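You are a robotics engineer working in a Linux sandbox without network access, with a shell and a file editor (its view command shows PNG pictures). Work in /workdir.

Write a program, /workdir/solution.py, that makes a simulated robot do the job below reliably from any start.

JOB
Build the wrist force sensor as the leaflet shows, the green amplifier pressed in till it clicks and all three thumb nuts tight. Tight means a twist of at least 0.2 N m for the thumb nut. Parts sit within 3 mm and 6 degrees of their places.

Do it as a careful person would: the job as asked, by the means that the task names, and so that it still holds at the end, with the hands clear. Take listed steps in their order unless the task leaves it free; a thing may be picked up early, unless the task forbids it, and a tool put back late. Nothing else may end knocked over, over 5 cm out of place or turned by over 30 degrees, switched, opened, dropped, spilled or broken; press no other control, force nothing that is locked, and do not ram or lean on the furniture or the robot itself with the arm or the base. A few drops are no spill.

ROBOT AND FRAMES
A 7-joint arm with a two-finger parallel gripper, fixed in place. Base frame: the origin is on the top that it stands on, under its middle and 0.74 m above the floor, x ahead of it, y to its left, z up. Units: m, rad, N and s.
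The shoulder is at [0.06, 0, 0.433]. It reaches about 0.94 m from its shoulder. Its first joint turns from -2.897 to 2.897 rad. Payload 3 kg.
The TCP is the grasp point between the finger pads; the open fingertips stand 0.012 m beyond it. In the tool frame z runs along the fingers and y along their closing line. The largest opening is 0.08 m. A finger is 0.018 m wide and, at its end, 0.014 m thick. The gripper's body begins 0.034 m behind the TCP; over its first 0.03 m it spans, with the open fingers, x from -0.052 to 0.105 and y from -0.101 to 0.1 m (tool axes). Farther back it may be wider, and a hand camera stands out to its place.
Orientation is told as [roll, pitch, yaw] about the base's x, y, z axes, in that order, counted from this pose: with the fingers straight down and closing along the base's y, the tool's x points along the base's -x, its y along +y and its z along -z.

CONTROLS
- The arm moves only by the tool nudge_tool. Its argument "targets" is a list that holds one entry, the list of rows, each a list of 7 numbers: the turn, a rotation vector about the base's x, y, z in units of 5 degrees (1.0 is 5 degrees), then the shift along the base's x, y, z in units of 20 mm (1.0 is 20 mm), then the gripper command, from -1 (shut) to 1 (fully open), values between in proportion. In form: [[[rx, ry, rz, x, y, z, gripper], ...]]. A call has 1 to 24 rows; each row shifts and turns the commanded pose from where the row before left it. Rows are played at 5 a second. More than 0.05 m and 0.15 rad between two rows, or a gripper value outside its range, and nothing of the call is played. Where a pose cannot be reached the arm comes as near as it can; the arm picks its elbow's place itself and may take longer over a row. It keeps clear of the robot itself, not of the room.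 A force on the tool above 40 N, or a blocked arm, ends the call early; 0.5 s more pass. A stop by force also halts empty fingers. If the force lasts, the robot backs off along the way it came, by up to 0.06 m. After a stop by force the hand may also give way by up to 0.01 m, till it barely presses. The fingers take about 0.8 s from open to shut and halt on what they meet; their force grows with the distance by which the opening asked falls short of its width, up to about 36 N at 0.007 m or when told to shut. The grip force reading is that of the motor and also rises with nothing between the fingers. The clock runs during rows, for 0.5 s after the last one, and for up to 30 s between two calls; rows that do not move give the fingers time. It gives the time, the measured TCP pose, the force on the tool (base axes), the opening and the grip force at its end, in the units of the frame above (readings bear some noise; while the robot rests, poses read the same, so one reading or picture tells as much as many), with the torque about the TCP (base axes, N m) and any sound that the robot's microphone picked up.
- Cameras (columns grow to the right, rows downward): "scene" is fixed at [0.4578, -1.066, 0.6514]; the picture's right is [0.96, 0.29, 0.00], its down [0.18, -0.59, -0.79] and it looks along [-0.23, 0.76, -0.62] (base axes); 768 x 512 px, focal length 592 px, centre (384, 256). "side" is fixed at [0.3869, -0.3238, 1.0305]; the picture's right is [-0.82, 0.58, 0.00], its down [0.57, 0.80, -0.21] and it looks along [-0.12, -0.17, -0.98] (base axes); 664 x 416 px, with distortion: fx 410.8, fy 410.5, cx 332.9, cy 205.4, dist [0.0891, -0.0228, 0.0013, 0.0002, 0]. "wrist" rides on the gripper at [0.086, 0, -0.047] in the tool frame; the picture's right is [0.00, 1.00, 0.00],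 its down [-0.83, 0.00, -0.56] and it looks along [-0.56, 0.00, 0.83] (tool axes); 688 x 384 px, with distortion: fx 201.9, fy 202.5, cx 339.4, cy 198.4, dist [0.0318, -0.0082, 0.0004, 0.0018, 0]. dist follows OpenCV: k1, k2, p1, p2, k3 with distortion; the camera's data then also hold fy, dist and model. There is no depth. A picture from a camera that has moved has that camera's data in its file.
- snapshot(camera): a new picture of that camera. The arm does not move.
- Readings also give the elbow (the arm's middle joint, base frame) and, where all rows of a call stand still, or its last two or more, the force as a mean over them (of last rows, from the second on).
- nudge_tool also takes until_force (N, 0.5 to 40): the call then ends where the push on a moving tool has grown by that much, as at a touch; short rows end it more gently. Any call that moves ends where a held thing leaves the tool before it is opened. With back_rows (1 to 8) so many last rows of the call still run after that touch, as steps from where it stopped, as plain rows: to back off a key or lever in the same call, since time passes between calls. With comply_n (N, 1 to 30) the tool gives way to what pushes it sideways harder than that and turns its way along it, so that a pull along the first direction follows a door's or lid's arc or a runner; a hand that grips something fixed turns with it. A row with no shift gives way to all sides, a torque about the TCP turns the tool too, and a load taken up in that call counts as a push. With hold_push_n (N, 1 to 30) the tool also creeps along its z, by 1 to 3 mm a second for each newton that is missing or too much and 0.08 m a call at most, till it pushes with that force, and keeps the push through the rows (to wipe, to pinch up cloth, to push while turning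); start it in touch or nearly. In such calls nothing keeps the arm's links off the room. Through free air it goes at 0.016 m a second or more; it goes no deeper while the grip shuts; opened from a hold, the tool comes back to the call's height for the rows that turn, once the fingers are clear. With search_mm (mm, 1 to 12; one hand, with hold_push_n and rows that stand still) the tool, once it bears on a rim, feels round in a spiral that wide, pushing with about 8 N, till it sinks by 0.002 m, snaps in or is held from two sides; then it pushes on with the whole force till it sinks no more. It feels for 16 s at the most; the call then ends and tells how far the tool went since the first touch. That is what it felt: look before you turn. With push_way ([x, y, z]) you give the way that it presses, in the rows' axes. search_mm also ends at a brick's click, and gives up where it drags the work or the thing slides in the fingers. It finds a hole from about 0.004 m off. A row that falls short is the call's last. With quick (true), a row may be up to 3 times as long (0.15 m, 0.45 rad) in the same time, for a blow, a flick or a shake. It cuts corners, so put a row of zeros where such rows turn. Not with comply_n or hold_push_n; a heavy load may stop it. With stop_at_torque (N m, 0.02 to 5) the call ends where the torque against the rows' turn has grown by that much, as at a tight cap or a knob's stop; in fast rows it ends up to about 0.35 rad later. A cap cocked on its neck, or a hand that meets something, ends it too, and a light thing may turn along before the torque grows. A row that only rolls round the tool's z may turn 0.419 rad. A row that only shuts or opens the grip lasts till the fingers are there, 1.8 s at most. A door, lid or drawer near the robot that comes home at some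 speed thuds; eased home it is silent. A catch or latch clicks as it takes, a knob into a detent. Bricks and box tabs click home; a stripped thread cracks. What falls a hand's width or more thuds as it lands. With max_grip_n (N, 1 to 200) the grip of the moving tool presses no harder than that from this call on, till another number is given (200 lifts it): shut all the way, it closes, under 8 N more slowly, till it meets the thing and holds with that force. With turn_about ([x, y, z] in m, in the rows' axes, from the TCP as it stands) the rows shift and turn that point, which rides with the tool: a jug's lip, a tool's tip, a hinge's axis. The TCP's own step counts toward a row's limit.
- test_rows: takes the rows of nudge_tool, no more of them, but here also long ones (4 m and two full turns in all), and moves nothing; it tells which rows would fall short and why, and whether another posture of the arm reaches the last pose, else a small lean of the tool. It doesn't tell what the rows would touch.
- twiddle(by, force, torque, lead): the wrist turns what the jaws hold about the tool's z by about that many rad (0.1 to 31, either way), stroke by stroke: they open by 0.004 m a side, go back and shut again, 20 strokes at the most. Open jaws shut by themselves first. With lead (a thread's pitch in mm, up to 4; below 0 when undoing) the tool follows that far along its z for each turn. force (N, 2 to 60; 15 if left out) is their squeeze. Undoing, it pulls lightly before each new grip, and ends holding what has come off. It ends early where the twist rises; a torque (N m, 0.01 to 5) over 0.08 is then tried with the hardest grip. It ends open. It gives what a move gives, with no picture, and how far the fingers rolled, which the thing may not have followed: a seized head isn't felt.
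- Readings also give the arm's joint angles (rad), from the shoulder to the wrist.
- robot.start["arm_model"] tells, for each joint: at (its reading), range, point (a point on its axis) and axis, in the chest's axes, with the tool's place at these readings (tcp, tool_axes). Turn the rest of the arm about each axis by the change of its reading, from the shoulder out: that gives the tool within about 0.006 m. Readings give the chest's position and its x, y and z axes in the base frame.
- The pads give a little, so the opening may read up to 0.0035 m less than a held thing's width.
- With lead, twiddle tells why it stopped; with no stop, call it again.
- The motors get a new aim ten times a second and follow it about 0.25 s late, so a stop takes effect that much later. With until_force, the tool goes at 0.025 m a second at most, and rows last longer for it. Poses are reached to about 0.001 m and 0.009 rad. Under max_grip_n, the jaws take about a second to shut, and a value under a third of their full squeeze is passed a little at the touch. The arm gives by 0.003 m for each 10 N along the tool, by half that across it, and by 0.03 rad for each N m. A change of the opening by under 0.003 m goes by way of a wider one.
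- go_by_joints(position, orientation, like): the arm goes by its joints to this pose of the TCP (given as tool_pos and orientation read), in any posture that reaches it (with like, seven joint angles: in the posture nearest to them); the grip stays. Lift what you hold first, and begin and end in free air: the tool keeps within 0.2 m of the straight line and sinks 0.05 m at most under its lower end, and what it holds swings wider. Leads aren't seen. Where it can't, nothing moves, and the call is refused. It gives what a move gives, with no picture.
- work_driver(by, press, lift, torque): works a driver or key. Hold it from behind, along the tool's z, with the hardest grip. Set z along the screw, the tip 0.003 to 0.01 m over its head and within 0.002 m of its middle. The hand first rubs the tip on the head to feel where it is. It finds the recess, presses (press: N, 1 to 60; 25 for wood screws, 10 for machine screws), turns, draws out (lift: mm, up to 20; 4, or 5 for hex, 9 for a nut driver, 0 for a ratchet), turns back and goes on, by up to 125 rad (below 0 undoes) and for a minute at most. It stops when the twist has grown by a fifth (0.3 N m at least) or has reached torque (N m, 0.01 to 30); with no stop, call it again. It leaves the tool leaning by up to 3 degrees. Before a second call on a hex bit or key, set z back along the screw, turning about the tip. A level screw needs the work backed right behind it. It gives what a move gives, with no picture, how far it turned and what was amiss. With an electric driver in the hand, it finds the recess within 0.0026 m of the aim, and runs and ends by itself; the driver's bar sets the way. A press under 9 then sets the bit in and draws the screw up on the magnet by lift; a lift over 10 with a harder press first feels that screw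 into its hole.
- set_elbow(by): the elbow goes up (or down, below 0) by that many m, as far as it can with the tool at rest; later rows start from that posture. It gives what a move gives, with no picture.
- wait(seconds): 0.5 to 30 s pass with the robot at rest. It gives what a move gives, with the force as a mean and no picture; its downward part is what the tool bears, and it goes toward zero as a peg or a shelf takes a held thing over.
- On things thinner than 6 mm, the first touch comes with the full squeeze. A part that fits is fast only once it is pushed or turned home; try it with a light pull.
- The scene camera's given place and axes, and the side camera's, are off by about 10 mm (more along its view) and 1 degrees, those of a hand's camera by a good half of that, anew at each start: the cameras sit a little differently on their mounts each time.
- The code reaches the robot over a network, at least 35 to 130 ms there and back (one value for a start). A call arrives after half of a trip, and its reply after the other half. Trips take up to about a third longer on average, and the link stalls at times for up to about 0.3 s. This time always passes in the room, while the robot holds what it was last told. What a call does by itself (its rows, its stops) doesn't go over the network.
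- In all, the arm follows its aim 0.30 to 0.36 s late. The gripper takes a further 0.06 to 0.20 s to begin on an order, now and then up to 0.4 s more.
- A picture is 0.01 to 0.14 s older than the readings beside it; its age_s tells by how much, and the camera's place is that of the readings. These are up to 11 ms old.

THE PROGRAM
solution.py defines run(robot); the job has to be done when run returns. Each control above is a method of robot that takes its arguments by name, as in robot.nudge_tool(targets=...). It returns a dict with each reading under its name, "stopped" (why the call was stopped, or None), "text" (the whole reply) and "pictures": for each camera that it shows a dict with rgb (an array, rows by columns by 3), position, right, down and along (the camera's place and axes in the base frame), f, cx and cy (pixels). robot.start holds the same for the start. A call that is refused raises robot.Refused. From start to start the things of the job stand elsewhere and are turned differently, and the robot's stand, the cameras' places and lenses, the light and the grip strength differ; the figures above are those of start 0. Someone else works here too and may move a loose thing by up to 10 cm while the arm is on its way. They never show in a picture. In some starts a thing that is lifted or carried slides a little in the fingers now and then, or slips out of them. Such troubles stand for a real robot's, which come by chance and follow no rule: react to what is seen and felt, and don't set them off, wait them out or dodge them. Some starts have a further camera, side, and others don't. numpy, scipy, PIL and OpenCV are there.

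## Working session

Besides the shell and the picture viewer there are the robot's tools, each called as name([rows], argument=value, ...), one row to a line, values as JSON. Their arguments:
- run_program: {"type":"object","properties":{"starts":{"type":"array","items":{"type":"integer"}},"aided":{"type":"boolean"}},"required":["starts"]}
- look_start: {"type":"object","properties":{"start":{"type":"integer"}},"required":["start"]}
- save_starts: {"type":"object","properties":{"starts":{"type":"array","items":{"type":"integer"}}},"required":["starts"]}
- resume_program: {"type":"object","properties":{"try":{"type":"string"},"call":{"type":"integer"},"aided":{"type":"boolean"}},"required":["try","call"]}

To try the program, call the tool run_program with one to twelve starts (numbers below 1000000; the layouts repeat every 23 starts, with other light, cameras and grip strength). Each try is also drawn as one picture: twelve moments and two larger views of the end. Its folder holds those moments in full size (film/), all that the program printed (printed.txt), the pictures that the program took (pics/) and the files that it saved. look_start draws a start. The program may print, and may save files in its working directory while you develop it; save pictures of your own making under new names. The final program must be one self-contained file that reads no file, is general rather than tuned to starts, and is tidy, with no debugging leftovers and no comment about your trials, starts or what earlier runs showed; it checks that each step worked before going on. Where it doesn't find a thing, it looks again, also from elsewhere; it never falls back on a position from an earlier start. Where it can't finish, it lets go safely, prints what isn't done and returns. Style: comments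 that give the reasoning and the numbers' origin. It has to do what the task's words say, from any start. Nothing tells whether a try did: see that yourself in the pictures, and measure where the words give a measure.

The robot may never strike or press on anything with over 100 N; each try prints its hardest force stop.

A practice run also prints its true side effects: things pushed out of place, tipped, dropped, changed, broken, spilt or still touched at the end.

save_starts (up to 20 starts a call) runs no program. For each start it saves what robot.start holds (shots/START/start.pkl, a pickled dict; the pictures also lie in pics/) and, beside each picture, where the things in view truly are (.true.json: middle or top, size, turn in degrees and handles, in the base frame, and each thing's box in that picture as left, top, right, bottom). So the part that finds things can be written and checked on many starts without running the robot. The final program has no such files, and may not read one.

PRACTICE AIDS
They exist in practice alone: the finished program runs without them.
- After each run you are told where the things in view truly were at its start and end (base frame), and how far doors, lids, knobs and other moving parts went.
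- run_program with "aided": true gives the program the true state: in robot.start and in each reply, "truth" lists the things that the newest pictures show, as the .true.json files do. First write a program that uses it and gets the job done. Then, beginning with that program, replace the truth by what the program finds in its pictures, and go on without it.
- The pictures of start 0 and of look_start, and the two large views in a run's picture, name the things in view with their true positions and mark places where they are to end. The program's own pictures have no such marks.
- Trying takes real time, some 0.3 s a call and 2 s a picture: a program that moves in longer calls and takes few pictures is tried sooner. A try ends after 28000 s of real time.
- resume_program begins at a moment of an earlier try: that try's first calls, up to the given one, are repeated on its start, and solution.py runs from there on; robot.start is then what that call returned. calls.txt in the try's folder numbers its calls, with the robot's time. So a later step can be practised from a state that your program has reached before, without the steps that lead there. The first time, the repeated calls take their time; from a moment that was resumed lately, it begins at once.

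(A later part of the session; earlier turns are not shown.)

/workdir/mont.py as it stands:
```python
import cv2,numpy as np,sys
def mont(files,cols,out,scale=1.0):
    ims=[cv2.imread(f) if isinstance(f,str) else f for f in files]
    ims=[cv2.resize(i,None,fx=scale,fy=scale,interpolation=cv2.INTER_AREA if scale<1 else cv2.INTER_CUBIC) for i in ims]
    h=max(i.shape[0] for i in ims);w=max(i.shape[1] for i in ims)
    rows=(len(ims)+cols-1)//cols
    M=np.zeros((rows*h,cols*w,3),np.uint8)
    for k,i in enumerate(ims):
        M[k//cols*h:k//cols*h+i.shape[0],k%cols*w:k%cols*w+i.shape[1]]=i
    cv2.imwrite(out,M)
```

View /workdir/v/a.png

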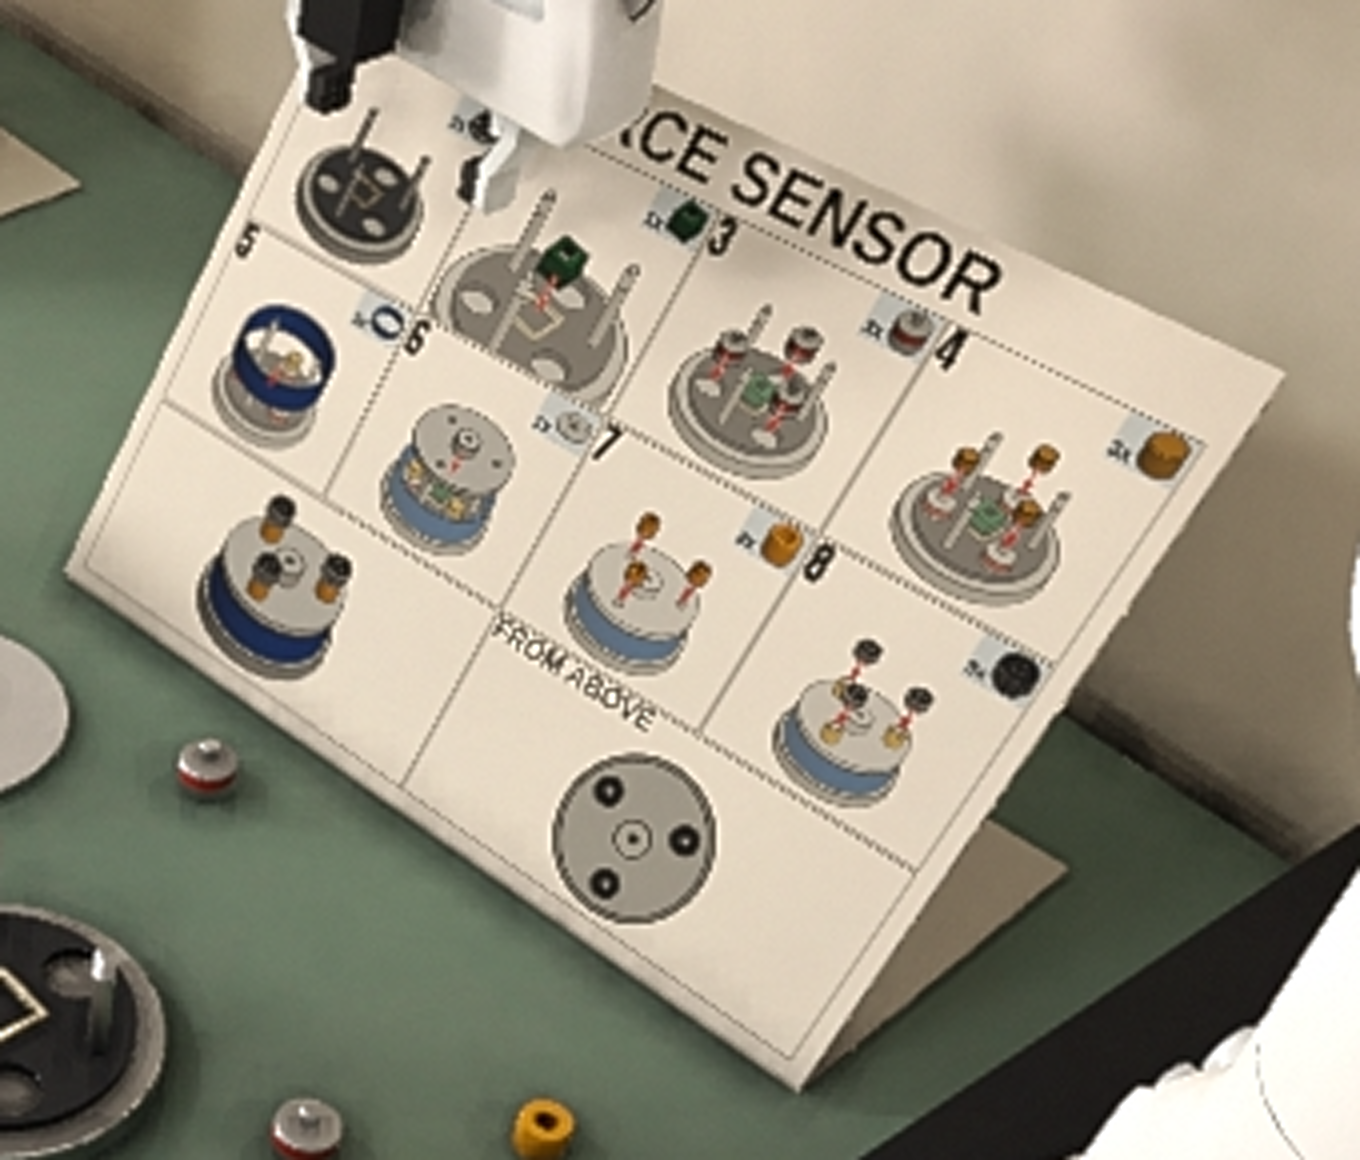

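```bash
cd /workdir; python3 -c "
import json,numpy as np
for t in json.load(open('shots/1/pics/000_scene.true.json'))['things']: print(t)
from collections import Counter
for i in range(23):
    T={}
    for c in ['scene','side','wrist']:
        for t in json.load(open(f'shots/{i}/pics/000_{c}.true.json'))['things']:
            T[(t['name'],tuple(t['centre']))]=t
    print(i,dict(Counter(t['name'] for t in T.values())))
"
```

```text
{'name': 'load cell', 'centre': [0.069, -0.466, 0.013], 'size': [0.025, 0.025, 0.025], 'yaw': 131.0, 'tilt': 0, 'foot_top_z': [0.0, 0.025], 'box': [454, 205, 469, 221]}
{'name': 'load cap', 'centre': [0.374, -0.488, 0.006], 'size': [0.018, 0.018, 0.012], 'yaw': 167.0, 'tilt': 0, 'foot_top_z': [0.0, 0.012], 'box': [297, 274, 309, 287]}
{'name': 'preload bush', 'centre': [0.091, -0.239, 0.008], 'size': [0.02, 0.02, 0.015], 'yaw': 160.0, 'tilt': 0, 'foot_top_z': [0.0, 0.015], 'box': [538, 295, 553, 311]}
{'name': 'load cell', 'centre': [0.168, -0.288, 0.013], 'size': [0.025, 0.025, 0.025], 'yaw': -89.0, 'tilt': 0, 'foot_top_z': [0.0, 0.025], 'box': [478, 295, 495, 314]}
{'name': 'load cap', 'centre': [0.368, -0.353, 0.006], 'size': [0.018, 0.018, 0.012], 'yaw': -90.0, 'tilt': 0, 'foot_top_z': [0.0, 0.012], 'box': [346, 330, 358, 345]}
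{'name': 'preload bush', 'centre': [0.395, -0.305, 0.008], 'size': [0.02, 0.02, 0.015], 'yaw': 157.0, 'tilt': 0, 'foot_top_z': [0.0, 0.015], 'box': [347, 360, 361, 378]}
{'name': 'load cell', 'centre': [0.336, -0.252, 0.013], 'size': [0.025, 0.025, 0.025], 'yaw': 56.0, 'tilt': 0, 'foot_top_z': [0.0, 0.025], 'box': [402, 365, 420, 386]}
{'name': 'load cap', 'centre': [0.323, -0.099, 0.006], 'size': [0.018, 0.018, 0.012], 'yaw': 138.0, 'tilt': 0, 'foot_top_z': [0.0, 0.012], 'box': [484, 451, 500, 469]}
{'name': 'preload bush', 'centre': [0.261, -0.09, 0.008], 'size': [0.02, 0.02, 0.015], 'yaw': 166.0, 'tilt': 0, 'foot_top_z': [0.0, 0.015], 'box': [525, 429, 543, 449]}
{'name': 'housing ring', 'centre': [0.313, -0.593, 0.015], 'size': [0.122, 0.12, 0.03], 'yaw': 76.0, 'tilt': 0, 'foot_top_z': [0.0, 0.03], 'box': [267, 193, 340, 255]}
{'name': 'tool plate', 'centre': [0.143, -0.569, 0.011], 'size': [0.122, 0.12, 0.021], 'yaw': 175.0, 'tilt': 0, 'foot_top_z': [0.0, 0.021], 'box': [360, 176, 427, 223]}
{'name': 'amplifier module', 'centre': [0.267, -0.23, 0.008], 'size': [0.022, 0.022, 0.016], 'yaw': 17.0, 'tilt': 0, 'foot_top_z': [0.0, 0.016], 'box': [449, 351, 471, 375]}
{'name': 'thumb nut', 'centre': [0.151, -0.208, 0.008], 'size': [0.026, 0.026, 0.016], 'yaw': -142.0, 'tilt': 0, 'foot_top_z': [0.0, 0.016], 'box': [522, 325, 541, 343]}
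{'name': 'thumb nut', 'centre': [0.355, -0.419, 0.008], 'size': [0.026, 0.026, 0.016], 'yaw': -135.0, 'tilt': 0, 'foot_top_z': [0.0, 0.016], 'box': [327, 293, 344, 311]}
{'name': 'thumb nut', 'centre': [0.209, -0.174, 0.008], 'size': [0.026, 0.026, 0.016], 'yaw': 60.0, 'tilt': 0, 'foot_top_z': [0.0, 0.016], 'box': [508, 360, 528, 380]}
{'name': 'force sensor leaflet', 'centre': [-0.084, -0.418, 0.133], 'size': [0.42, 0.193, 0.265], 'yaw': 96.0, 'tilt': 0, 'foot_top_z': [0.0, 0.265], 'box': [426, 33, 732, 293]}
0 {'load cell': 3, 'load cap': 3, 'preload bush': 3, 'housing ring': 1, 'tool plate': 1, 'amplifier module': 1, 'thumb nut': 3, 'sensor flange': 1}
1 {'load cell': 3, 'load cap': 3, 'preload bush': 3, 'housing ring': 1, 'tool plate': 1, 'amplifier module': 1, 'thumb nut': 3, 'force sensor leaflet': 1}
2 {'load cell': 3, 'load cap': 3, 'preload bush': 3, 'housing ring': 1, 'tool plate': 1, 'amplifier module': 1, 'thumb nut': 3, 'sensor flange': 1}
3 {'load cell': 3, 'load cap': 3, 'preload bush': 3, 'housing ring': 1, 'tool plate': 1, 'amplifier module': 1, 'thumb nut': 3, 'force sensor leaflet': 1}
4 {'load cell': 3, 'load cap': 3, 'preload bush': 3, 'housing ring': 1, 'tool plate': 1, 'amplifier module': 1, 'thumb nut': 3, 'tennis ball': 1}
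5 {'load cell': 3, 'load cap': 3, 'preload bush': 3, 'housing ring': 1, 'tool plate': 1, 'amplifier module': 1, 'thumb nut': 3, 'force sensor leaflet': 1}
6 {'load cell': 3, 'load cap': 3, 'preload bush': 3, 'housing ring': 1, 'tool plate': 1, 'amplifier module': 1, 'thumb nut': 3, 'force sensor leaflet': 1}
7 {'load cell': 3, 'load cap': 3, 'preload bush': 3, 'housing ring': 1, 'tool plate': 1, 'amplifier module': 1, 'thumb nut': 3, 'sensor flange': 1}
8 {'load cell': 3, 'load cap': 3, 'preload bush': 3, 'housing ring': 1, 'tool plate': 1, 'amplifier module': 1, 'thumb nut': 3, 'sensor flange': 1}
9 {'load cell': 3, 'load cap': 3, 'preload bush': 3, 'housing ring': 1, 'tool plate': 1, 'amplifier module': 1, 'thumb nut': 3, 'force sensor leaflet': 1}
10 {'load cell': 3, 'load cap': 3, 'preload bush': 3, 'housing ring': 1, 'tool plate': 1, 'amplifier module': 1, 'thumb nut': 3, 'sensor flange': 1}
11 {'load cell': 3, 'load cap': 3, 'preload bush': 3, 'housing ring': 1, 'tool plate': 1, 'amplifier module': 1, 'thumb nut': 3, 'sensor flange': 1}
12 {'load cell': 3, 'load cap': 3, 'preload bush': 3, 'housing ring': 1, 'tool plate': 1, 'amplifier module': 1, 'thumb nut': 3, 'sensor flange': 1}
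13 {'load cell': 3, 'load cap': 3, 'preload bush': 3, 'housing ring': 1, 'tool plate': 1, 'amplifier module': 1, 'thumb nut': 3}
14 {'load cell': 3, 'load cap': 3, 'preload bush': 3, 'housing ring': 1, 'tool plate': 1, 'amplifier module': 1, 'thumb nut': 3}
15 {'load cell': 3, 'load cap': 3, 'preload bush': 3, 'housing ring': 1, 'tool plate': 1, 'amplifier module': 1, 'thumb nut': 3, 'sensor flange': 1}
16 {'load cell': 3, 'load cap': 3, 'preload bush': 3, 'housing ring': 1, 'tool plate': 1, 'amplifier module': 1, 'thumb nut': 3, 'sensor flange': 1}
17 {'load cell': 3, 'load cap': 3, 'preload bush': 3, 'housing ring': 1, 'tool plate': 1, 'amplifier module': 1, 'thumb nut': 3, 'sensor flange': 1}
18 {'load cell': 3, 'load cap': 3, 'preload bush': 3, 'housing ring': 1, 'tool plate': 1, 'amplifier module': 1, 'thumb nut': 3, 'sensor flange': 1}
19 {'load cell': 3, 'load cap': 3, 'preload bush': 3, 'housing ring': 1, 'tool plate': 1, 'amplifier module': 1, 'thumb nut': 3, 'force sensor leaflet': 1}
20 {'load cell': 3, 'load cap': 3, 'preload bush': 3, 'housing ring': 1, 'tool plate': 1, 'amplifier module': 1, 'thumb nut': 3, 'sensor flange': 1}
21 {'load cell': 3, 'load cap': 3, 'preload bush': 3, 'housing ring': 1, 'tool plate': 1, 'amplifier module': 1, 'thumb nut': 3, 'sensor flange': 1}
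22 {'load cell': 3, 'load cap': 3, 'preload bush': 3, 'housing ring': 1, 'tool plate': 1, 'amplifier module': 1, 'thumb nut': 3, 'force sensor leaflet': 1}
```

look_start(start=1)

```text
time: 0.0
tool_pos: [-0.0553, -0.5288, 0.2468]
orientation: [0.0, 0.0, 0.0]
ft_force: [0.0, -0.5, 0.3]
torque: [0.01, -0.01, 0.02]
gripper_width: 0.0801
finger_force: 0.2
joint angles: [-1.759, 0.262, -0.026, 2.253, 0.012, 0.627, -1.794]
elbow: [0.0292, -0.16, 0.7182]
chest position: [0.0001, 0.0, 0.4331]
chest axes: [[1.0, 0.0004, 0.0], [-0.0004, 1.0, 0.0], [0.0, 0.0, 1.0]]
pictures: runs/003_start1/pics/000_scene.png, runs/003_start1/pics/000_wrist.png, runs/003_start1/pics/000_side.png
```

View /workdir/runs/003_start1/pics/000_scene.png

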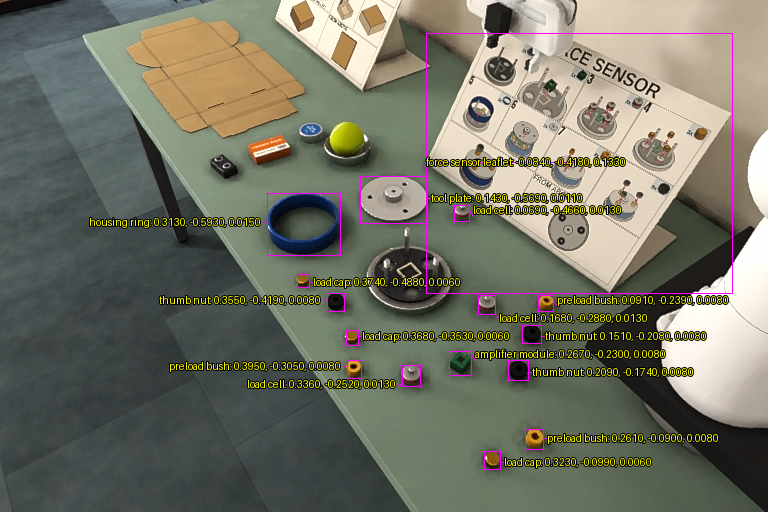

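```bash
cd /workdir; python3 -c "
import json,numpy as np
for i in range(23):
    T={}
    for c in ['scene','side','wrist']:
        for t in json.load(open(f'shots/{i}/pics/000_{c}.true.json'))['things']:
            T[(t['name'],tuple(t['centre']))]=t
    L=list(T.values())
    f=[t for t in L if t['name']=='sensor flange']
    lf=[(t['centre'],t['yaw']) for t in L if 'leaflet' in t['name']]
    p=[t for t in L if t['name']=='tool plate'][0]
    r=[t for t in L if t['name']=='housing ring'][0]
    s=np.array([t['centre'][:2] for t in L if t['size'][0]<0.05])
    rr=np.hypot(s[:,0]-0.06,s[:,1]); an=np.degrees(np.arctan2(s[:,1],s[:,0]-0.06))
    D=np.linalg.norm(s[:,None]-s[None],axis=2)+np.eye(len(s))
    print(i,'fl',[(t['centre'][:2],t['yaw']) for t in f],'pl',p['centre'][:2],p['yaw'],'ring',r['centre'][:2],'r %.2f %.2f'%(rr.min(),rr.max()),'an %d %d'%(an.min(),an.max()),'mind %.3f'%D.min(),lf,p['foot_top_z'])
"
python3 -c "
from mont import *
mont([f'shots/{i}/pics/000_side.png' for i in [2,4,6,9,13,18,19,21,22]],3,'v/a.png')
"
```

```text
0 fl [([0.235, -0.395], 90.0)] pl [0.187, -0.552] -168.0 ring [0.347, -0.6] r 0.19 0.54 an -87 -20 mind 0.051 [] [0.0, 0.021]
1 fl [] pl [0.143, -0.569] 175.0 ring [0.313, -0.593] r 0.22 0.58 an -88 -20 mind 0.055 [([-0.084, -0.418, 0.133], 96.0)] [0.0, 0.021]
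2 fl [([0.395, 0.235], 180.0)] pl [0.553, 0.18] -172.0 ring [0.566, 0.356] r 0.24 0.52 an 10 87 mind 0.049 [] [0.0, 0.021]
3 fl [] pl [0.169, -0.555] 89.0 ring [0.345, -0.606] r 0.20 0.58 an -85 -6 mind 0.052 [([-0.111, -0.383, 0.133], 93.0)] [0.0, 0.021]
4 fl [] pl [0.192, -0.199] 14.0 ring [0.188, -0.38] r 0.31 0.65 an -57 -18 mind 0.045 [] [0.0, 0.021]
5 fl [] pl [0.129, -0.558] -5.0 ring [0.333, -0.542] r 0.23 0.50 an -88 -8 mind 0.055 [([-0.085, -0.466, 0.133], 95.0)] [0.0, 0.021]
6 fl [] pl [0.562, 0.138] -164.0 ring [0.59, 0.307] r 0.23 0.50 an 3 83 mind 0.046 [([0.479, -0.155, 0.133], 167.0)] [0.0, 0.021]
7 fl [([0.235, -0.395], 90.0)] pl [0.156, -0.553] 85.0 ring [0.314, -0.577] r 0.22 0.55 an -86 -15 mind 0.049 [] [0.0, 0.021]
8 fl [([0.235, -0.395], 90.0)] pl [0.115, -0.56] -34.0 ring [0.346, -0.572] r 0.25 0.59 an -76 -3 mind 0.055 [] [0.0, 0.021]
9 fl [] pl [0.178, -0.217] -75.0 ring [0.174, -0.378] r 0.28 0.70 an -54 -13 mind 0.055 [([0.448, 0.054, 0.133], -2.0)] [0.0, 0.021]
10 fl [([0.235, -0.395], 90.0)] pl [0.114, -0.636] 100.0 ring [0.352, -0.548] r 0.19 0.52 an -90 -28 mind 0.054 [] [0.0, 0.021]
11 fl [([0.235, -0.395], 90.0)] pl [0.179, -0.605] 96.0 ring [0.338, -0.575] r 0.20 0.55 an -86 -26 mind 0.043 [] [0.0, 0.021]
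12 fl [([0.235, -0.395], 90.0)] pl [0.134, -0.572] 19.0 ring [0.31, -0.564] r 0.21 0.50 an -86 -9 mind 0.049 [] [0.0, 0.021]
13 fl [] pl [0.125, -0.606] -86.0 ring [0.312, -0.548] r 0.25 0.55 an -88 -15 mind 0.051 [] [0.0, 0.021]
14 fl [] pl [0.09, -0.669] 77.0 ring [0.346, -0.549] r 0.17 0.54 an -87 -14 mind 0.051 [] [0.0, 0.021]
15 fl [([0.235, -0.395], 90.0)] pl [0.16, -0.569] 76.0 ring [0.33, -0.588] r 0.23 0.50 an -85 -15 mind 0.055 [] [0.0, 0.021]
16 fl [([0.235, -0.395], 90.0)] pl [0.103, -0.572] -87.0 ring [0.322, -0.559] r 0.21 0.52 an -90 -9 mind 0.051 [] [0.0, 0.021]
17 fl [([0.235, -0.395], 90.0)] pl [0.141, -0.563] 90.0 ring [0.344, -0.584] r 0.24 0.59 an -83 -5 mind 0.050 [] [0.0, 0.021]
18 fl [([0.345, 0.285], 180.0)] pl [0.572, 0.19] 172.0 ring [0.529, 0.368] r 0.25 0.56 an 17 96 mind 0.053 [] [0.0, 0.021]
19 fl [] pl [0.556, 0.204] -101.0 ring [0.562, 0.365] r 0.20 0.55 an 9 104 mind 0.046 [([0.374, -0.093, 0.133], -177.0)] [0.0, 0.021]
20 fl [([0.235, -0.395], 90.0)] pl [0.097, -0.554] 93.0 ring [0.284, -0.548] r 0.26 0.68 an -93 -5 mind 0.069 [] [0.0, 0.021]
21 fl [([0.355, -0.285], 0.0)] pl [0.139, -0.193] 26.0 ring [0.191, -0.368] r 0.27 0.75 an -52 -16 mind 0.045 [] [0.0, 0.021]
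22 fl [] pl [0.133, -0.563] -132.0 ring [0.332, -0.561] r 0.23 0.50 an -95 -13 mind 0.064 [([-0.146, -0.472, 0.133], 82.0)] [0.0, 0.021]
```

View /workdir/v/a.png

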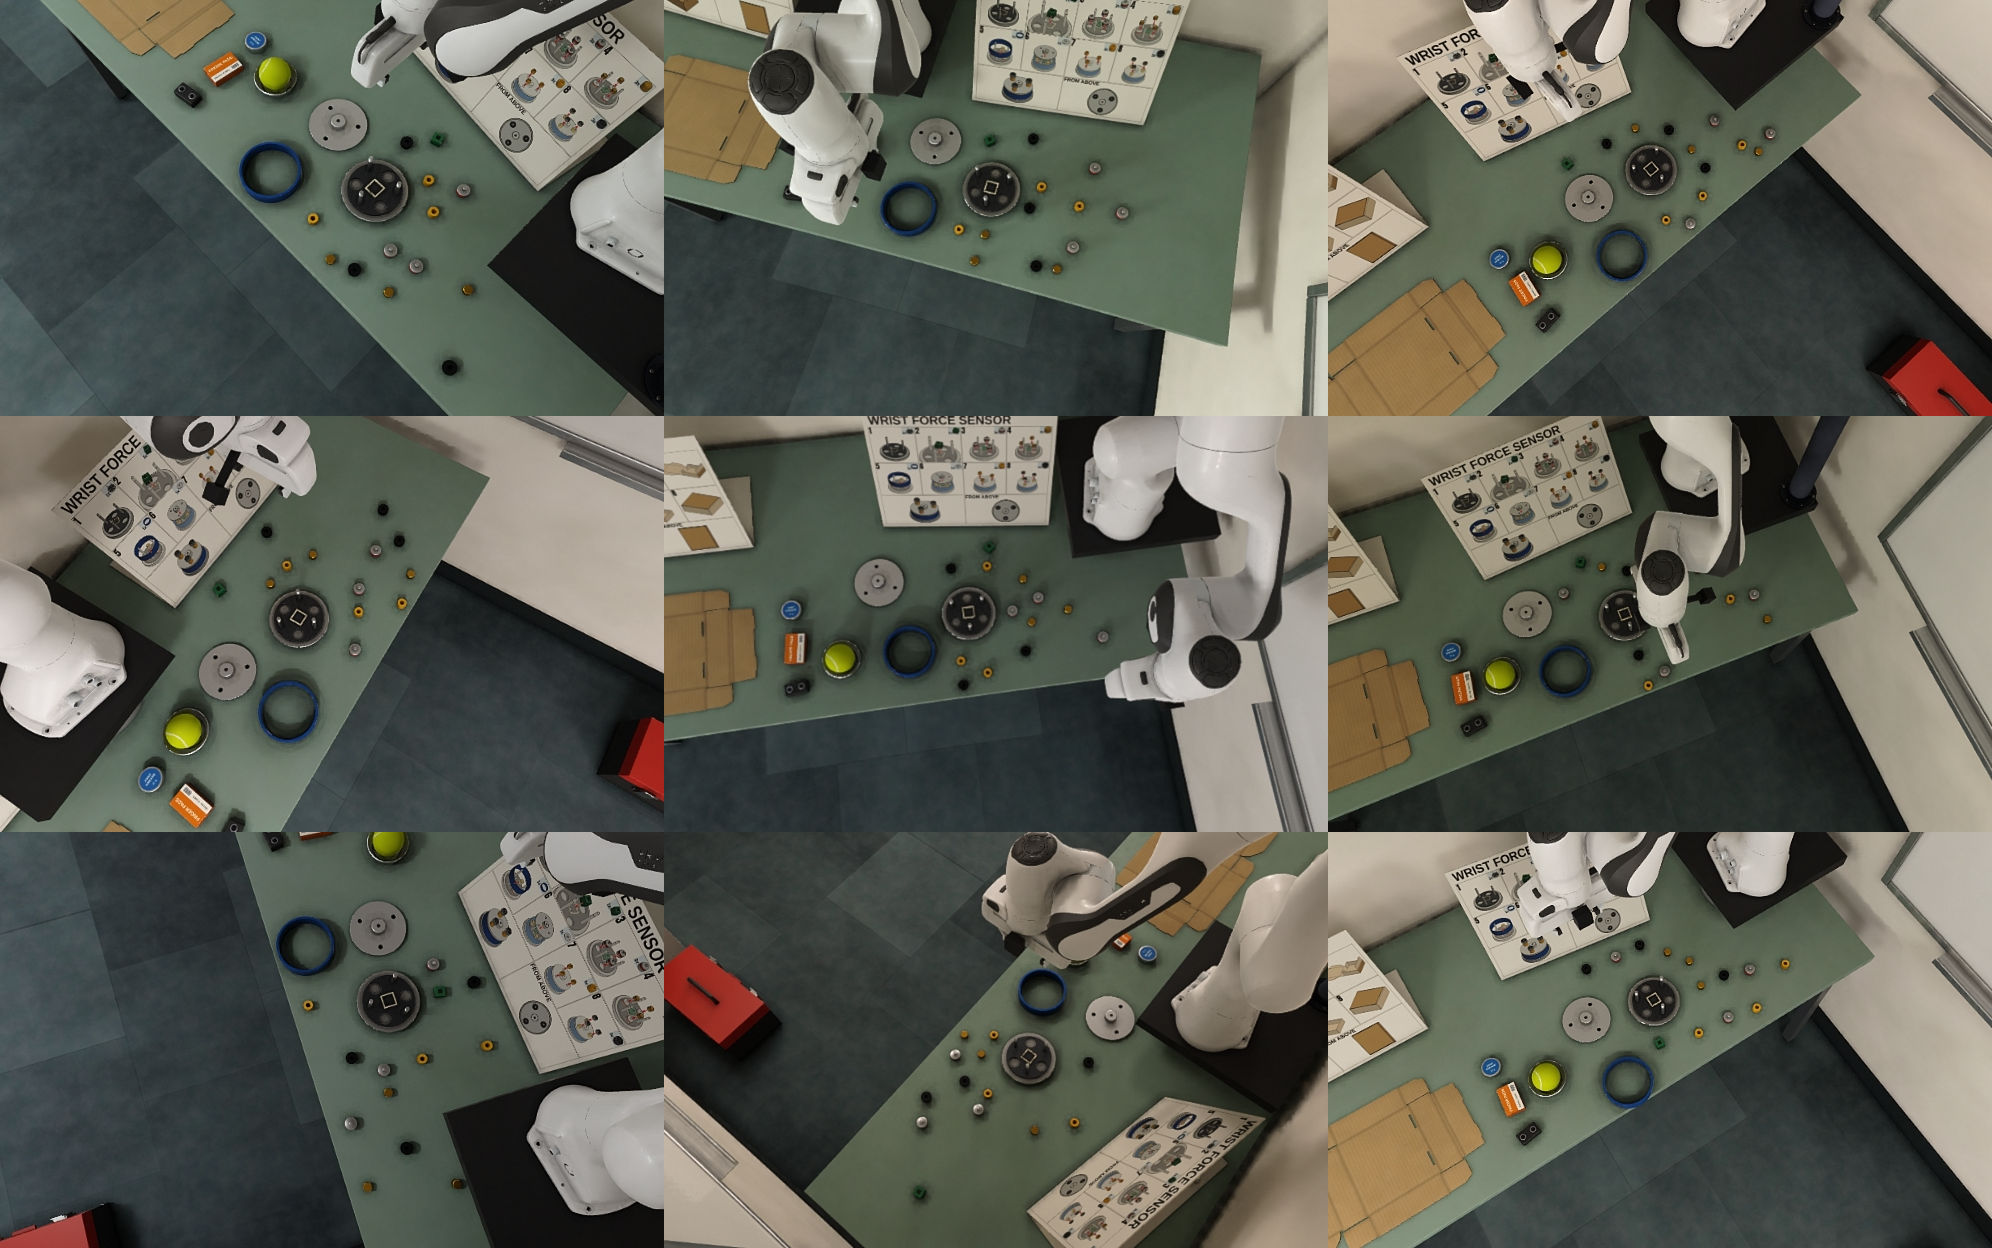

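```bash
cd /workdir; cat > base.py <<'E'
import pickle, time
import numpy as np, cv2
from scipy.spatial.transform import Rotation as Rot
R0 = np.diag([-1.0, 1.0, -1.0])
def pose(r):
    return np.array(r['tool_pos']), Rot.from_euler('xyz', r['orientation']).as_matrix() @ R0
def ori(yaw, pitch=0.0):
    return Rot.from_euler('z', yaw, degrees=True).as_matrix() @ Rot.from_euler('y', pitch, degrees=True).as_matrix() @ R0
class A:
    def __init__(s, robot):
        s.robot=robot; s.r=robot.start; s.g=1.0; s.log=[]
    def go(s, p, R=None, step=0.04, rs=0.13, show=True, **kw):
        p0,Ra=pose(s.r)
        if R is None: R=Ra
        d=np.array(p)-p0; w=Rot.from_matrix(R@Ra.T).as_rotvec()
        n=int(max(1,np.ceil(np.linalg.norm(d)/step),np.ceil(np.linalg.norm(w)/rs)))
        row=list(np.degrees(w/n)/5)+list(d/n/0.02)+[s.g]
        rows=[[float(x) for x in row]]*n
        while rows:
            s.r=s.robot.nudge_tool(targets=[rows[:24]],**kw); rows=rows[24:]
            if s.r['stopped']: break
        p1,R1=pose(s.r)
        if show: print('go',np.round(p,4),'err',np.round((p1-p)*1000,1),np.round(np.degrees(Rot.from_matrix(R1@R.T).as_rotvec()),2),s.r['stopped'],s.r['time'],list(s.r.get('pictures',{})),s.r['ft_force'],s.r['joint angles'])
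        return s.r
    def grip(s,w,n=1,**kw):
        s.g=w/0.04-1
        s.r=s.robot.nudge_tool(targets=[[[0,0,0,0,0,0,s.g]]*n],**kw)
        print('grip',w,s.r['gripper_width'],s.r['finger_force'],s.r['time'],s.r['stopped'])
        return s.r
    def snap(s,cam='wrist',tag=''):
        r=s.robot.snapshot(camera=cam); s.log.append((tag,cam,r)); 
        if 'tool_pos' in r: s.r=r
        return r
    def save(s):
        pickle.dump(s.log,open('log.pkl','wb'))
E
cat base.py > solution.py; cat >> solution.py <<'E'
def run(robot):
    a=A(robot)
    F=np.array([0.235,-0.395,0])
    r=a.go(F+[0,0,0.28],ori(0)); print(r['text']); print(r.keys())
    r=a.snap(); print(r['text'],r.keys())
    # leaflet
    a.go([0.10,-0.42,0.27],ori(-170,0)); a.snap()
    a.go([0.02,-0.33,0.25],ori(-170,0)); a.snap()
    a.go([0.02,-0.50,0.25],ori(-170,0)); a.snap()
    a.go(F+[0,0,0.2],ori(-170))
    for yaw in (-170,-120,-60,0,30):
        a.go(F+[0,0,0.10],ori(yaw)); a.go(F+[0,0,0.10],ori(yaw)); a.snap()
    a.snap('scene'); a.snap('side')
    R=ori(-60,34)
    a.go(F+[0,0,0.2],R)
    a.go(F+[0,0,0.15]-R@[0.086,0,-0.047],R); a.snap()
    a.go(F+[0,0,0.2],ori(-60))
    for p in ([0.25,-0.291],[0.223,-0.197],[0.319,-0.264],[0.091,-0.33],[0.187,-0.552],[0.347,-0.6]):
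        q=pose(a.r)[0]; a.go([q[0],q[1],0.14]); a.go(p+[0.14],ori(-90))
        a.go(p+[0.05]); a.snap()
    a.go(p+[0.2])
    a.save()
E
```

```text
(no output)
```

run_program(starts=[0], aided=true)

```text
start 0: the program ran to its end; ended at 62 s after 55 calls; force stops 0; side effects: none; picture: runs/004_start0/film.png
truly, at the start (base frame, m): load cell middle [0.271, -0.097, 0.013], turned 140.0 degrees; load cap middle [0.388, -0.374, 0.006], turned -122.0 degrees; preload bush middle [0.37, -0.264, 0.008], turned 47.0 degrees; load cell middle [0.223, -0.197, 0.013], turned 167.0 degrees; load cap middle [0.267, -0.23, 0.006], turned 11.0 degrees; preload bush middle [0.387, -0.425, 0.008], turned 64.0 degrees; load cell middle [0.092, -0.403, 0.013], turned -10.0 degrees; load cap middle [0.39, -0.215, 0.006], turned -107.0 degrees; preload bush middle [0.25, -0.291, 0.008], turned 110.0 degrees; housing ring middle [0.347, -0.6, 0.015], turned 95.0 degrees; tool plate middle [0.187, -0.552, 0.011], turned -168.0 degrees; amplifier module middle [0.091, -0.33, 0.008], turned -86.0 degrees; thumb nut middle [0.07, -0.192, 0.008], turned -95.0 degrees; thumb nut middle [0.359, -0.109, 0.008], turned -55.0 degrees; thumb nut middle [0.319, -0.264, 0.008], turned 125.0 degrees; sensor flange middle [0.235, -0.395, 0.039], turned 90.0 degrees
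truly, at the end (base frame, m): load cell middle [0.271, -0.097, 0.013], turned 140.0 degrees; load cap middle [0.388, -0.374, 0.006], turned -122.0 degrees; preload bush middle [0.37, -0.264, 0.008], turned 47.0 degrees; load cell middle [0.223, -0.197, 0.013], turned 167.0 degrees; load cap middle [0.267, -0.23, 0.006], turned 11.0 degrees; preload bush middle [0.387, -0.425, 0.008], turned 64.0 degrees; load cell middle [0.092, -0.403, 0.013], turned -10.0 degrees; load cap middle [0.39, -0.215, 0.006], turned -107.0 degrees; preload bush middle [0.25, -0.291, 0.008], turned 110.0 degrees; housing ring middle [0.347, -0.6, 0.015], turned 95.0 degrees; tool plate middle [0.187, -0.552, 0.011], turned -168.0 degrees; amplifier module middle [0.091, -0.33, 0.008], turned -86.0 degrees; thumb nut middle [0.07, -0.192, 0.008], turned -95.0 degrees; thumb nut middle [0.359, -0.109, 0.008], turned -55.0 degrees; thumb nut middle [0.319, -0.264, 0.008], turned 125.0 degrees; tennis ball middle [0.204, -0.712, 0.037], turned 79.0 degrees
0.4  0.1 -0.2] [ 0.17 -0.    0.11] None 38.7 [] [0.3, 0.3, 0.0] [-0.948, 0.597, -0.124, 2.709, -0.393, -0.175, 0.913]
go [ 0.2504 -0.2909  0.14  ] err [-0.3  0.4 -0.2] [0. 0. 0.] None 40.0 [] [0.8, -0.1, 0.0] [-1.246, 0.227, 0.148, 2.834, -0.422, 0.089, 0.895]
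go [ 0.223 -0.197  0.14 ] err [0.5 0.2 1.6] [-0.23  0.12 -0.3 ] None 41.4 [] [-0.2, 0.3, -0.8] [-0.836, 0.145, -0.318, 3.03, -0.988, -0.051, 1.414]
go [ 0.223 -0.197  0.05 ] err [ 0.2 -0.3 -1.8] [ 0.23 -0.    0.  ] None 42.8 [] [-0.3, -0.2, -0.2] [-0.394, 0.759, -0.571, 2.862, -0.805, -0.539, 1.473]
go [ 0.2232 -0.1973  0.14  ] err [-0.9 -0.6  1. ] [-0.    0.    0.17] None 44.5 [] [0.1, 0.8, -0.4] [-0.88, 0.147, -0.284, 3.026, -1.0, -0.047, 1.41]
go [ 0.319 -0.264  0.14 ] err [ 0.3  1.2 -0.8] [ 0.12  0.29 -0.24] None 45.8 [] [0.4, -0.2, -0.3] [-1.185, 0.269, 0.269, 2.758, -0.517, 0.148, 1.162]
go [ 0.319 -0.264  0.05 ] err [ 0.7 -0.7  1. ] [-0.12 -0.17  0.06] None 47.1 [] [0.9, -0.9, 0.7] [-0.826, 0.604, -0.106, 2.616, -0.675, -0.096, 1.333]
go [ 0.3197 -0.2647  0.14  ] err [-0.3  0.6  0.3] [-0.11  0.    0.06] None 48.4 [] [-0.2, -1.1, -0.2] [-1.223, 0.271, 0.297, 2.754, -0.564, 0.152, 1.194]
go [ 0.091 -0.33   0.14 ] err [0.3 1.2 0. ] [ 0.12 -0.29  0.22] None 50.4 [] [0.4, 0.8, -0.7] [-1.822, 0.211, 0.201, 2.873, -0.538, 0.072, 0.478]
go [ 0.091 -0.33   0.05 ] err [-1.5 -2.   0. ] [0. 0. 0.] None 51.7 [] [-0.2, -0.1, 0.6] [-1.384, 0.613, -0.244, 2.704, -0.744, -0.215, 0.714]
go [ 0.0895 -0.332   0.14  ] err [ 1.3  0.8 -0.3] [-0.12  0.11  0.  ] None 53.0 [] [-0.6, -0.3, 0.4] [-1.88, 0.222, 0.237, 2.859, -0.623, 0.084, 0.541]
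go [ 0.187 -0.552  0.14 ] err [-0.1 -0.5 -0.3] [ 0.17 -0.23  0.1 ] None 55.1 [] [0.4, -0.4, 0.8] [-1.759, 0.609, 0.384, 2.11, -0.452, 0.503, 0.531]
go [ 0.187 -0.552  0.05 ] err [-0.4 -0.3  0.4] [-0.06 -0.    0.11] None 56.3 [] [0.1, -0.6, -0.3] [-1.667, 0.824, 0.265, 2.014, -0.545, 0.374, 0.597]
go [ 0.1866 -0.5523  0.14  ] err [-0.3  0.5  0. ] [-0.11 -0.   -0.  ] None 57.7 [] [-0.9, 0.5, 0.1] [-1.745, 0.602, 0.368, 2.119, -0.436, 0.492, 0.52]
go [ 0.347 -0.6    0.14 ] err [-0.2  0.7  0.7] [ 0.29  0.29 -0.01] None 59.3 [] [0.5, 0.1, 0.4] [-1.464, 0.819, 0.374, 1.703, -0.426, 0.71, 0.703]
go [ 0.347 -0.6    0.05 ] err [ 1.5  0.4 -0.4] [-0.   -0.11 -0.  ] None 60.6 [] [0.1, -0.3, 0.2] [-1.421, 1.019, 0.319, 1.597, -0.49, 0.611, 0.737]
go [ 0.347 -0.6    0.2  ] err [-1.9 -0.3  0.4] [-0.11  0.   -0.  ] None 62.1 [] [0.1, -0.3, -0.2] [-1.517, 0.707, 0.438, 1.735, -0.4, 0.794, 0.684]
```

```bash
cd /workdir; ls runs/004_start0 runs/004_start0/pics | head -80; head -c 4500 runs/004_start0/printed.txt; head -5 runs/004_start0/calls.txt
```

```text
runs/004_start0:
calls.txt
film
film.png
log.pkl
pics
printed.txt
solution.py

runs/004_start0/pics:
000_scene.json
000_scene.png
000_side.json
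000_side.png
000_wrist.json
000_wrist.png
002_wrist.json
002_wrist.png
005_wrist.json
005_wrist.png
007_wrist.json
007_wrist.png
009_wrist.json
009_wrist.png
014_wrist.json
014_wrist.png
018_wrist.json
018_wrist.png
021_wrist.json
021_wrist.png
025_wrist.json
025_wrist.png
028_wrist.json
028_wrist.png
029_scene.json
029_scene.png
030_side.json
030_side.png
033_wrist.json
033_wrist.png
039_wrist.json
039_wrist.png
044_wrist.json
044_wrist.png
049_wrist.json
049_wrist.png
054_wrist.json
054_wrist.png
058_wrist.json
058_wrist.png
063_wrist.json
063_wrist.png
go [ 0.235 -0.395  0.28 ] err [0.1 0.  1.4] [ 0.11 -0.11  0.11] None 2.7 [] [-0.9, 0.6, 0.0] [-0.77, -0.091, -0.391, 2.613, -0.058, 0.614, -1.114]
time: 2.7
tool_pos: [0.2351, -0.395, 0.2814]
orientation: [0.002, -0.002, 0.002]
ft_force: [-0.9, 0.6, 0.0]
torque: [0.01, 0.01, 0.02]
gripper_width: 0.0799
finger_force: 0.0
joint angles: [-0.77, -0.091, -0.391, 2.613, -0.058, 0.614, -1.114]
elbow: [0.0719, -0.0579, 0.7569]
joints allow a turn about the tool's z of: [3.142, -2.618]
chest position: [-0.0001, -0.0001, 0.4329]
chest axes: [[1.0, -0.0001, 0.0], [0.0001, 1.0, 0.0], [0.0, 0.0, 1.0]]
dict_keys(['stopped', 'text', 'time', 'tool_pos', 'orientation', 'ft_force', 'torque', 'gripper_width', 'finger_force', 'joint angles', 'elbow', "joints allow a turn about the tool's z of", 'chest position', 'chest axes', 'truth', 'pictures'])
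taken dict_keys(['stopped', 'text', 'taken', 'truth', 'pictures'])
go [ 0.1  -0.42  0.27] err [-1.3 -0.5 -0.9] [ 0.15 -0.21 -0.23] None 8.0 [] [-1.4, -0.4, 0.0] [-1.086, -0.084, -0.401, 2.648, -0.054, 0.574, 1.531]
go [ 0.02 -0.33  0.25] err [ 0.8  0.4 -0.4] [-0.25  0.07 -0.11] None 9.5 [] [-0.5, 0.9, -0.7] [-1.312, -0.297, -0.447, 2.934, -0.274, 0.489, 1.468]
go [ 0.02 -0.5   0.25] err [-1.4 -1.3  0.2] [ 0.17  0.03 -0.11] None 11.2 [] [-0.1, 0.2, 0.0] [-1.176, 0.187, -0.466, 2.384, 0.147, 0.599, 1.211]
go [ 0.235 -0.395  0.2  ] err [ 0.4  1.8 -1.1] [0.   0.   0.23] None 13.5 [] [-0.6, 0.0, 0.0] [-0.827, 0.15, -0.302, 2.627, 0.124, 0.374, 1.724]
go [ 0.235 -0.395  0.1  ] err [ 0.2  0.  -0.1] [ 0.13 -0.09  0.29] None 14.8 [] [0.1, -1.1, 0.1] [-1.0, 0.471, -0.089, 2.543, 0.323, 0.136, 1.564]
go [ 0.235 -0.395  0.1  ] err [0.2 0.  0. ] [ 0.13 -0.09 -0.28] None 15.6 [] [-0.5, -0.2, 0.0] [-0.998, 0.471, -0.089, 2.543, 0.326, 0.136, 1.571]
go [ 0.235 -0.395  0.1  ] err [ 0.8 -1.4  0.9] [-0.1   0.06  0.08] None 17.8 [] [0.0, 0.2, 0.2] [-1.176, 0.464, 0.012, 2.552, -0.052, 0.124, 0.979]
go [ 0.235 -0.395  0.1  ] err [-0.2  0.6 -0.3] [-0.1   0.06 -0.09] None 18.6 [] [0.1, 0.6, 0.0] [-1.175, 0.466, 0.012, 2.557, -0.049, 0.117, 0.981]
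go [ 0.235 -0.395  0.1  ] err [-0.5 -0.6 -0.3] [0.  0.  0.3] None 21.1 [] [-0.9, -0.1, 0.3] [-1.374, 0.478, 0.131, 2.536, -0.429, 0.145, 0.209]
go [ 0.235 -0.395  0.1  ] err [ 0.4 -0.2  0.8] [ 0.    0.   -0.28] None 22.0 [] [0.1, 0.0, -0.1] [-1.372, 0.475, 0.133, 2.538, -0.424, 0.147, 0.218]
go [ 0.235 -0.395  0.1  ] err [-0.2  0.5 -0.6] [ 0.    0.   -0.11] None 24.5 [] [0.2, 1.4, -0.4] [-1.599, 0.511, 0.297, 2.501, -0.773, 0.208, -0.572]
go [ 0.235 -0.395  0.1  ] err [ 0.2 -0.7  0.3] [0. 0. 0.] None 25.4 [] [0.1, 0.0, 0.0] [-1.602, 0.51, 0.302, 2.499, -0.77, 0.211, -0.578]
go [ 0.235 -0.395  0.1  ] err [ 0.1  0.7 -0.8] [-0.14  0.25  0.31] None 27.1 [] [-0.3, -1.2, -0.5] [-1.724, 0.539, 0.401, 2.478, -0.932, 0.258, -0.988]
go [ 0.235 -0.395  0.1  ] err [ 0.  -0.7  0. ] [ 0.55 -0.15 -0.32] None 28.0 [] [-0.3, 0.2, -0.2] [-1.747, 0.543, 0.422, 2.477, -0.902, 0.269, -1.012]
go [ 0.235 -0.395  0.2  ] err [0.3 0.3 0.4] [0.03 0.13 0.08] None 31.5 [] [0.0, 0.4, -0.3] [-1.52, 0.41, 0.389, 2.173, -0.204, 1.196, 0.068]
go [ 0.2575 -0.434   0.0629] err [-0.6  0.9 -0.2] [0.28 0.16 0.18] None 33.0 [] [0.3, 0.5, 0.7] [-1.435, 0.827, 0.305, 1.906, -0.326, 1.072, 0.14]
go [ 0.235 -0.395  0.2  ] err [1.3 0.9 0.8] [-0.39 -0.36  0.07] None 34.7 [] [0.2, -0.7, 0.0] [-1.623, 0.155, 0.438, 2.628, -0.173, 0.37, 0.016]
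go [ 0.2363 -0.3941  0.14  ] err [-0.4 -0.2 -0.7] [0.2  0.12 0.11] None 35.8 [] [0.4, -0.2, 0.3] [-1.532, 0.36, 0.293, 2.578, -0.44, 0.236, 0.215]
go [ 0.25  -0.291  0.14 ] err [-1.1 -1.1  0.1] [-0.29  0.12 -0.3 ] None 37.4 [] [-0.5, 0.5, 0.2] [-1.194, 0.223, 0.108, 2.84, -0.356, 0.08, 0.843]
go [ 0.25  -0.291  0.05 ] err [ 0.4  0.1 -0.2] [ 0.17 -0.    0.11] None 38.7 [] [0.3, 0.3, 0.0] [-0.948, 0.597, -0.124, 2.709, -0.393, -0.175, 0.913]
go [ 0.2504 -0.2909  0.14  ] err [-0.3  0.4 -0.2] [0. 0. 0.] None 40.0 [] [0.8, -0.1, 0.0] [-1.246, 0.227, 0.148, 2.834, -0.422, 0.089, 0.895]
go [ 0.223 -0.197  0.14 ] err [0.5 0.2 1.6] [-0.23  0.12 -0.3 ] None 41.4 [] [-0.2, 0.3, -0.8] [-0.836, 0.145, -0.318, 3.03, -0.988, -0.051, 1.414]
go [ 0.223 -0.197  0.05 ] err [ 0.2 -0.3 -1.8] [ 0.23 -0.    0.  ] None 42.8 [] [-0.3, -0.2, -0.2] [-0.394, 0.759, -0.571, 2.862, -0.805, -0.539, 1.473]
go [ 0.2232 -0.1973  0.14  ] err [-0.9 -0.6  1. ] [-0.    0.    0.17] None 44.5 [] [0.1, 0.8, -0.4] [-0.88, 0.147, -0.284, 3.026, -1.0, -0.047, 1.41]
go [ 0.319 -0.264  0.14 ] err [ 0.3  1.2 -0.8] [ 0.12  0.29 -1 2.7 s nudge_tool
2 2.7 s snapshot
3 8.0 s nudge_tool
4 8.0 s snapshot
5 9.5 s nudge_tool
```

```bash
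cd /workdir; python3 -c "
from mont import *
P='runs/004_start0/pics/'
mont([P+'007_wrist.png',P+'009_wrist.png'],1,'v/a.png',2)
mont([P+'021_wrist.png',P+'033_wrist.png'],1,'v/b.png',2)
"
```

```text
(no output)
```

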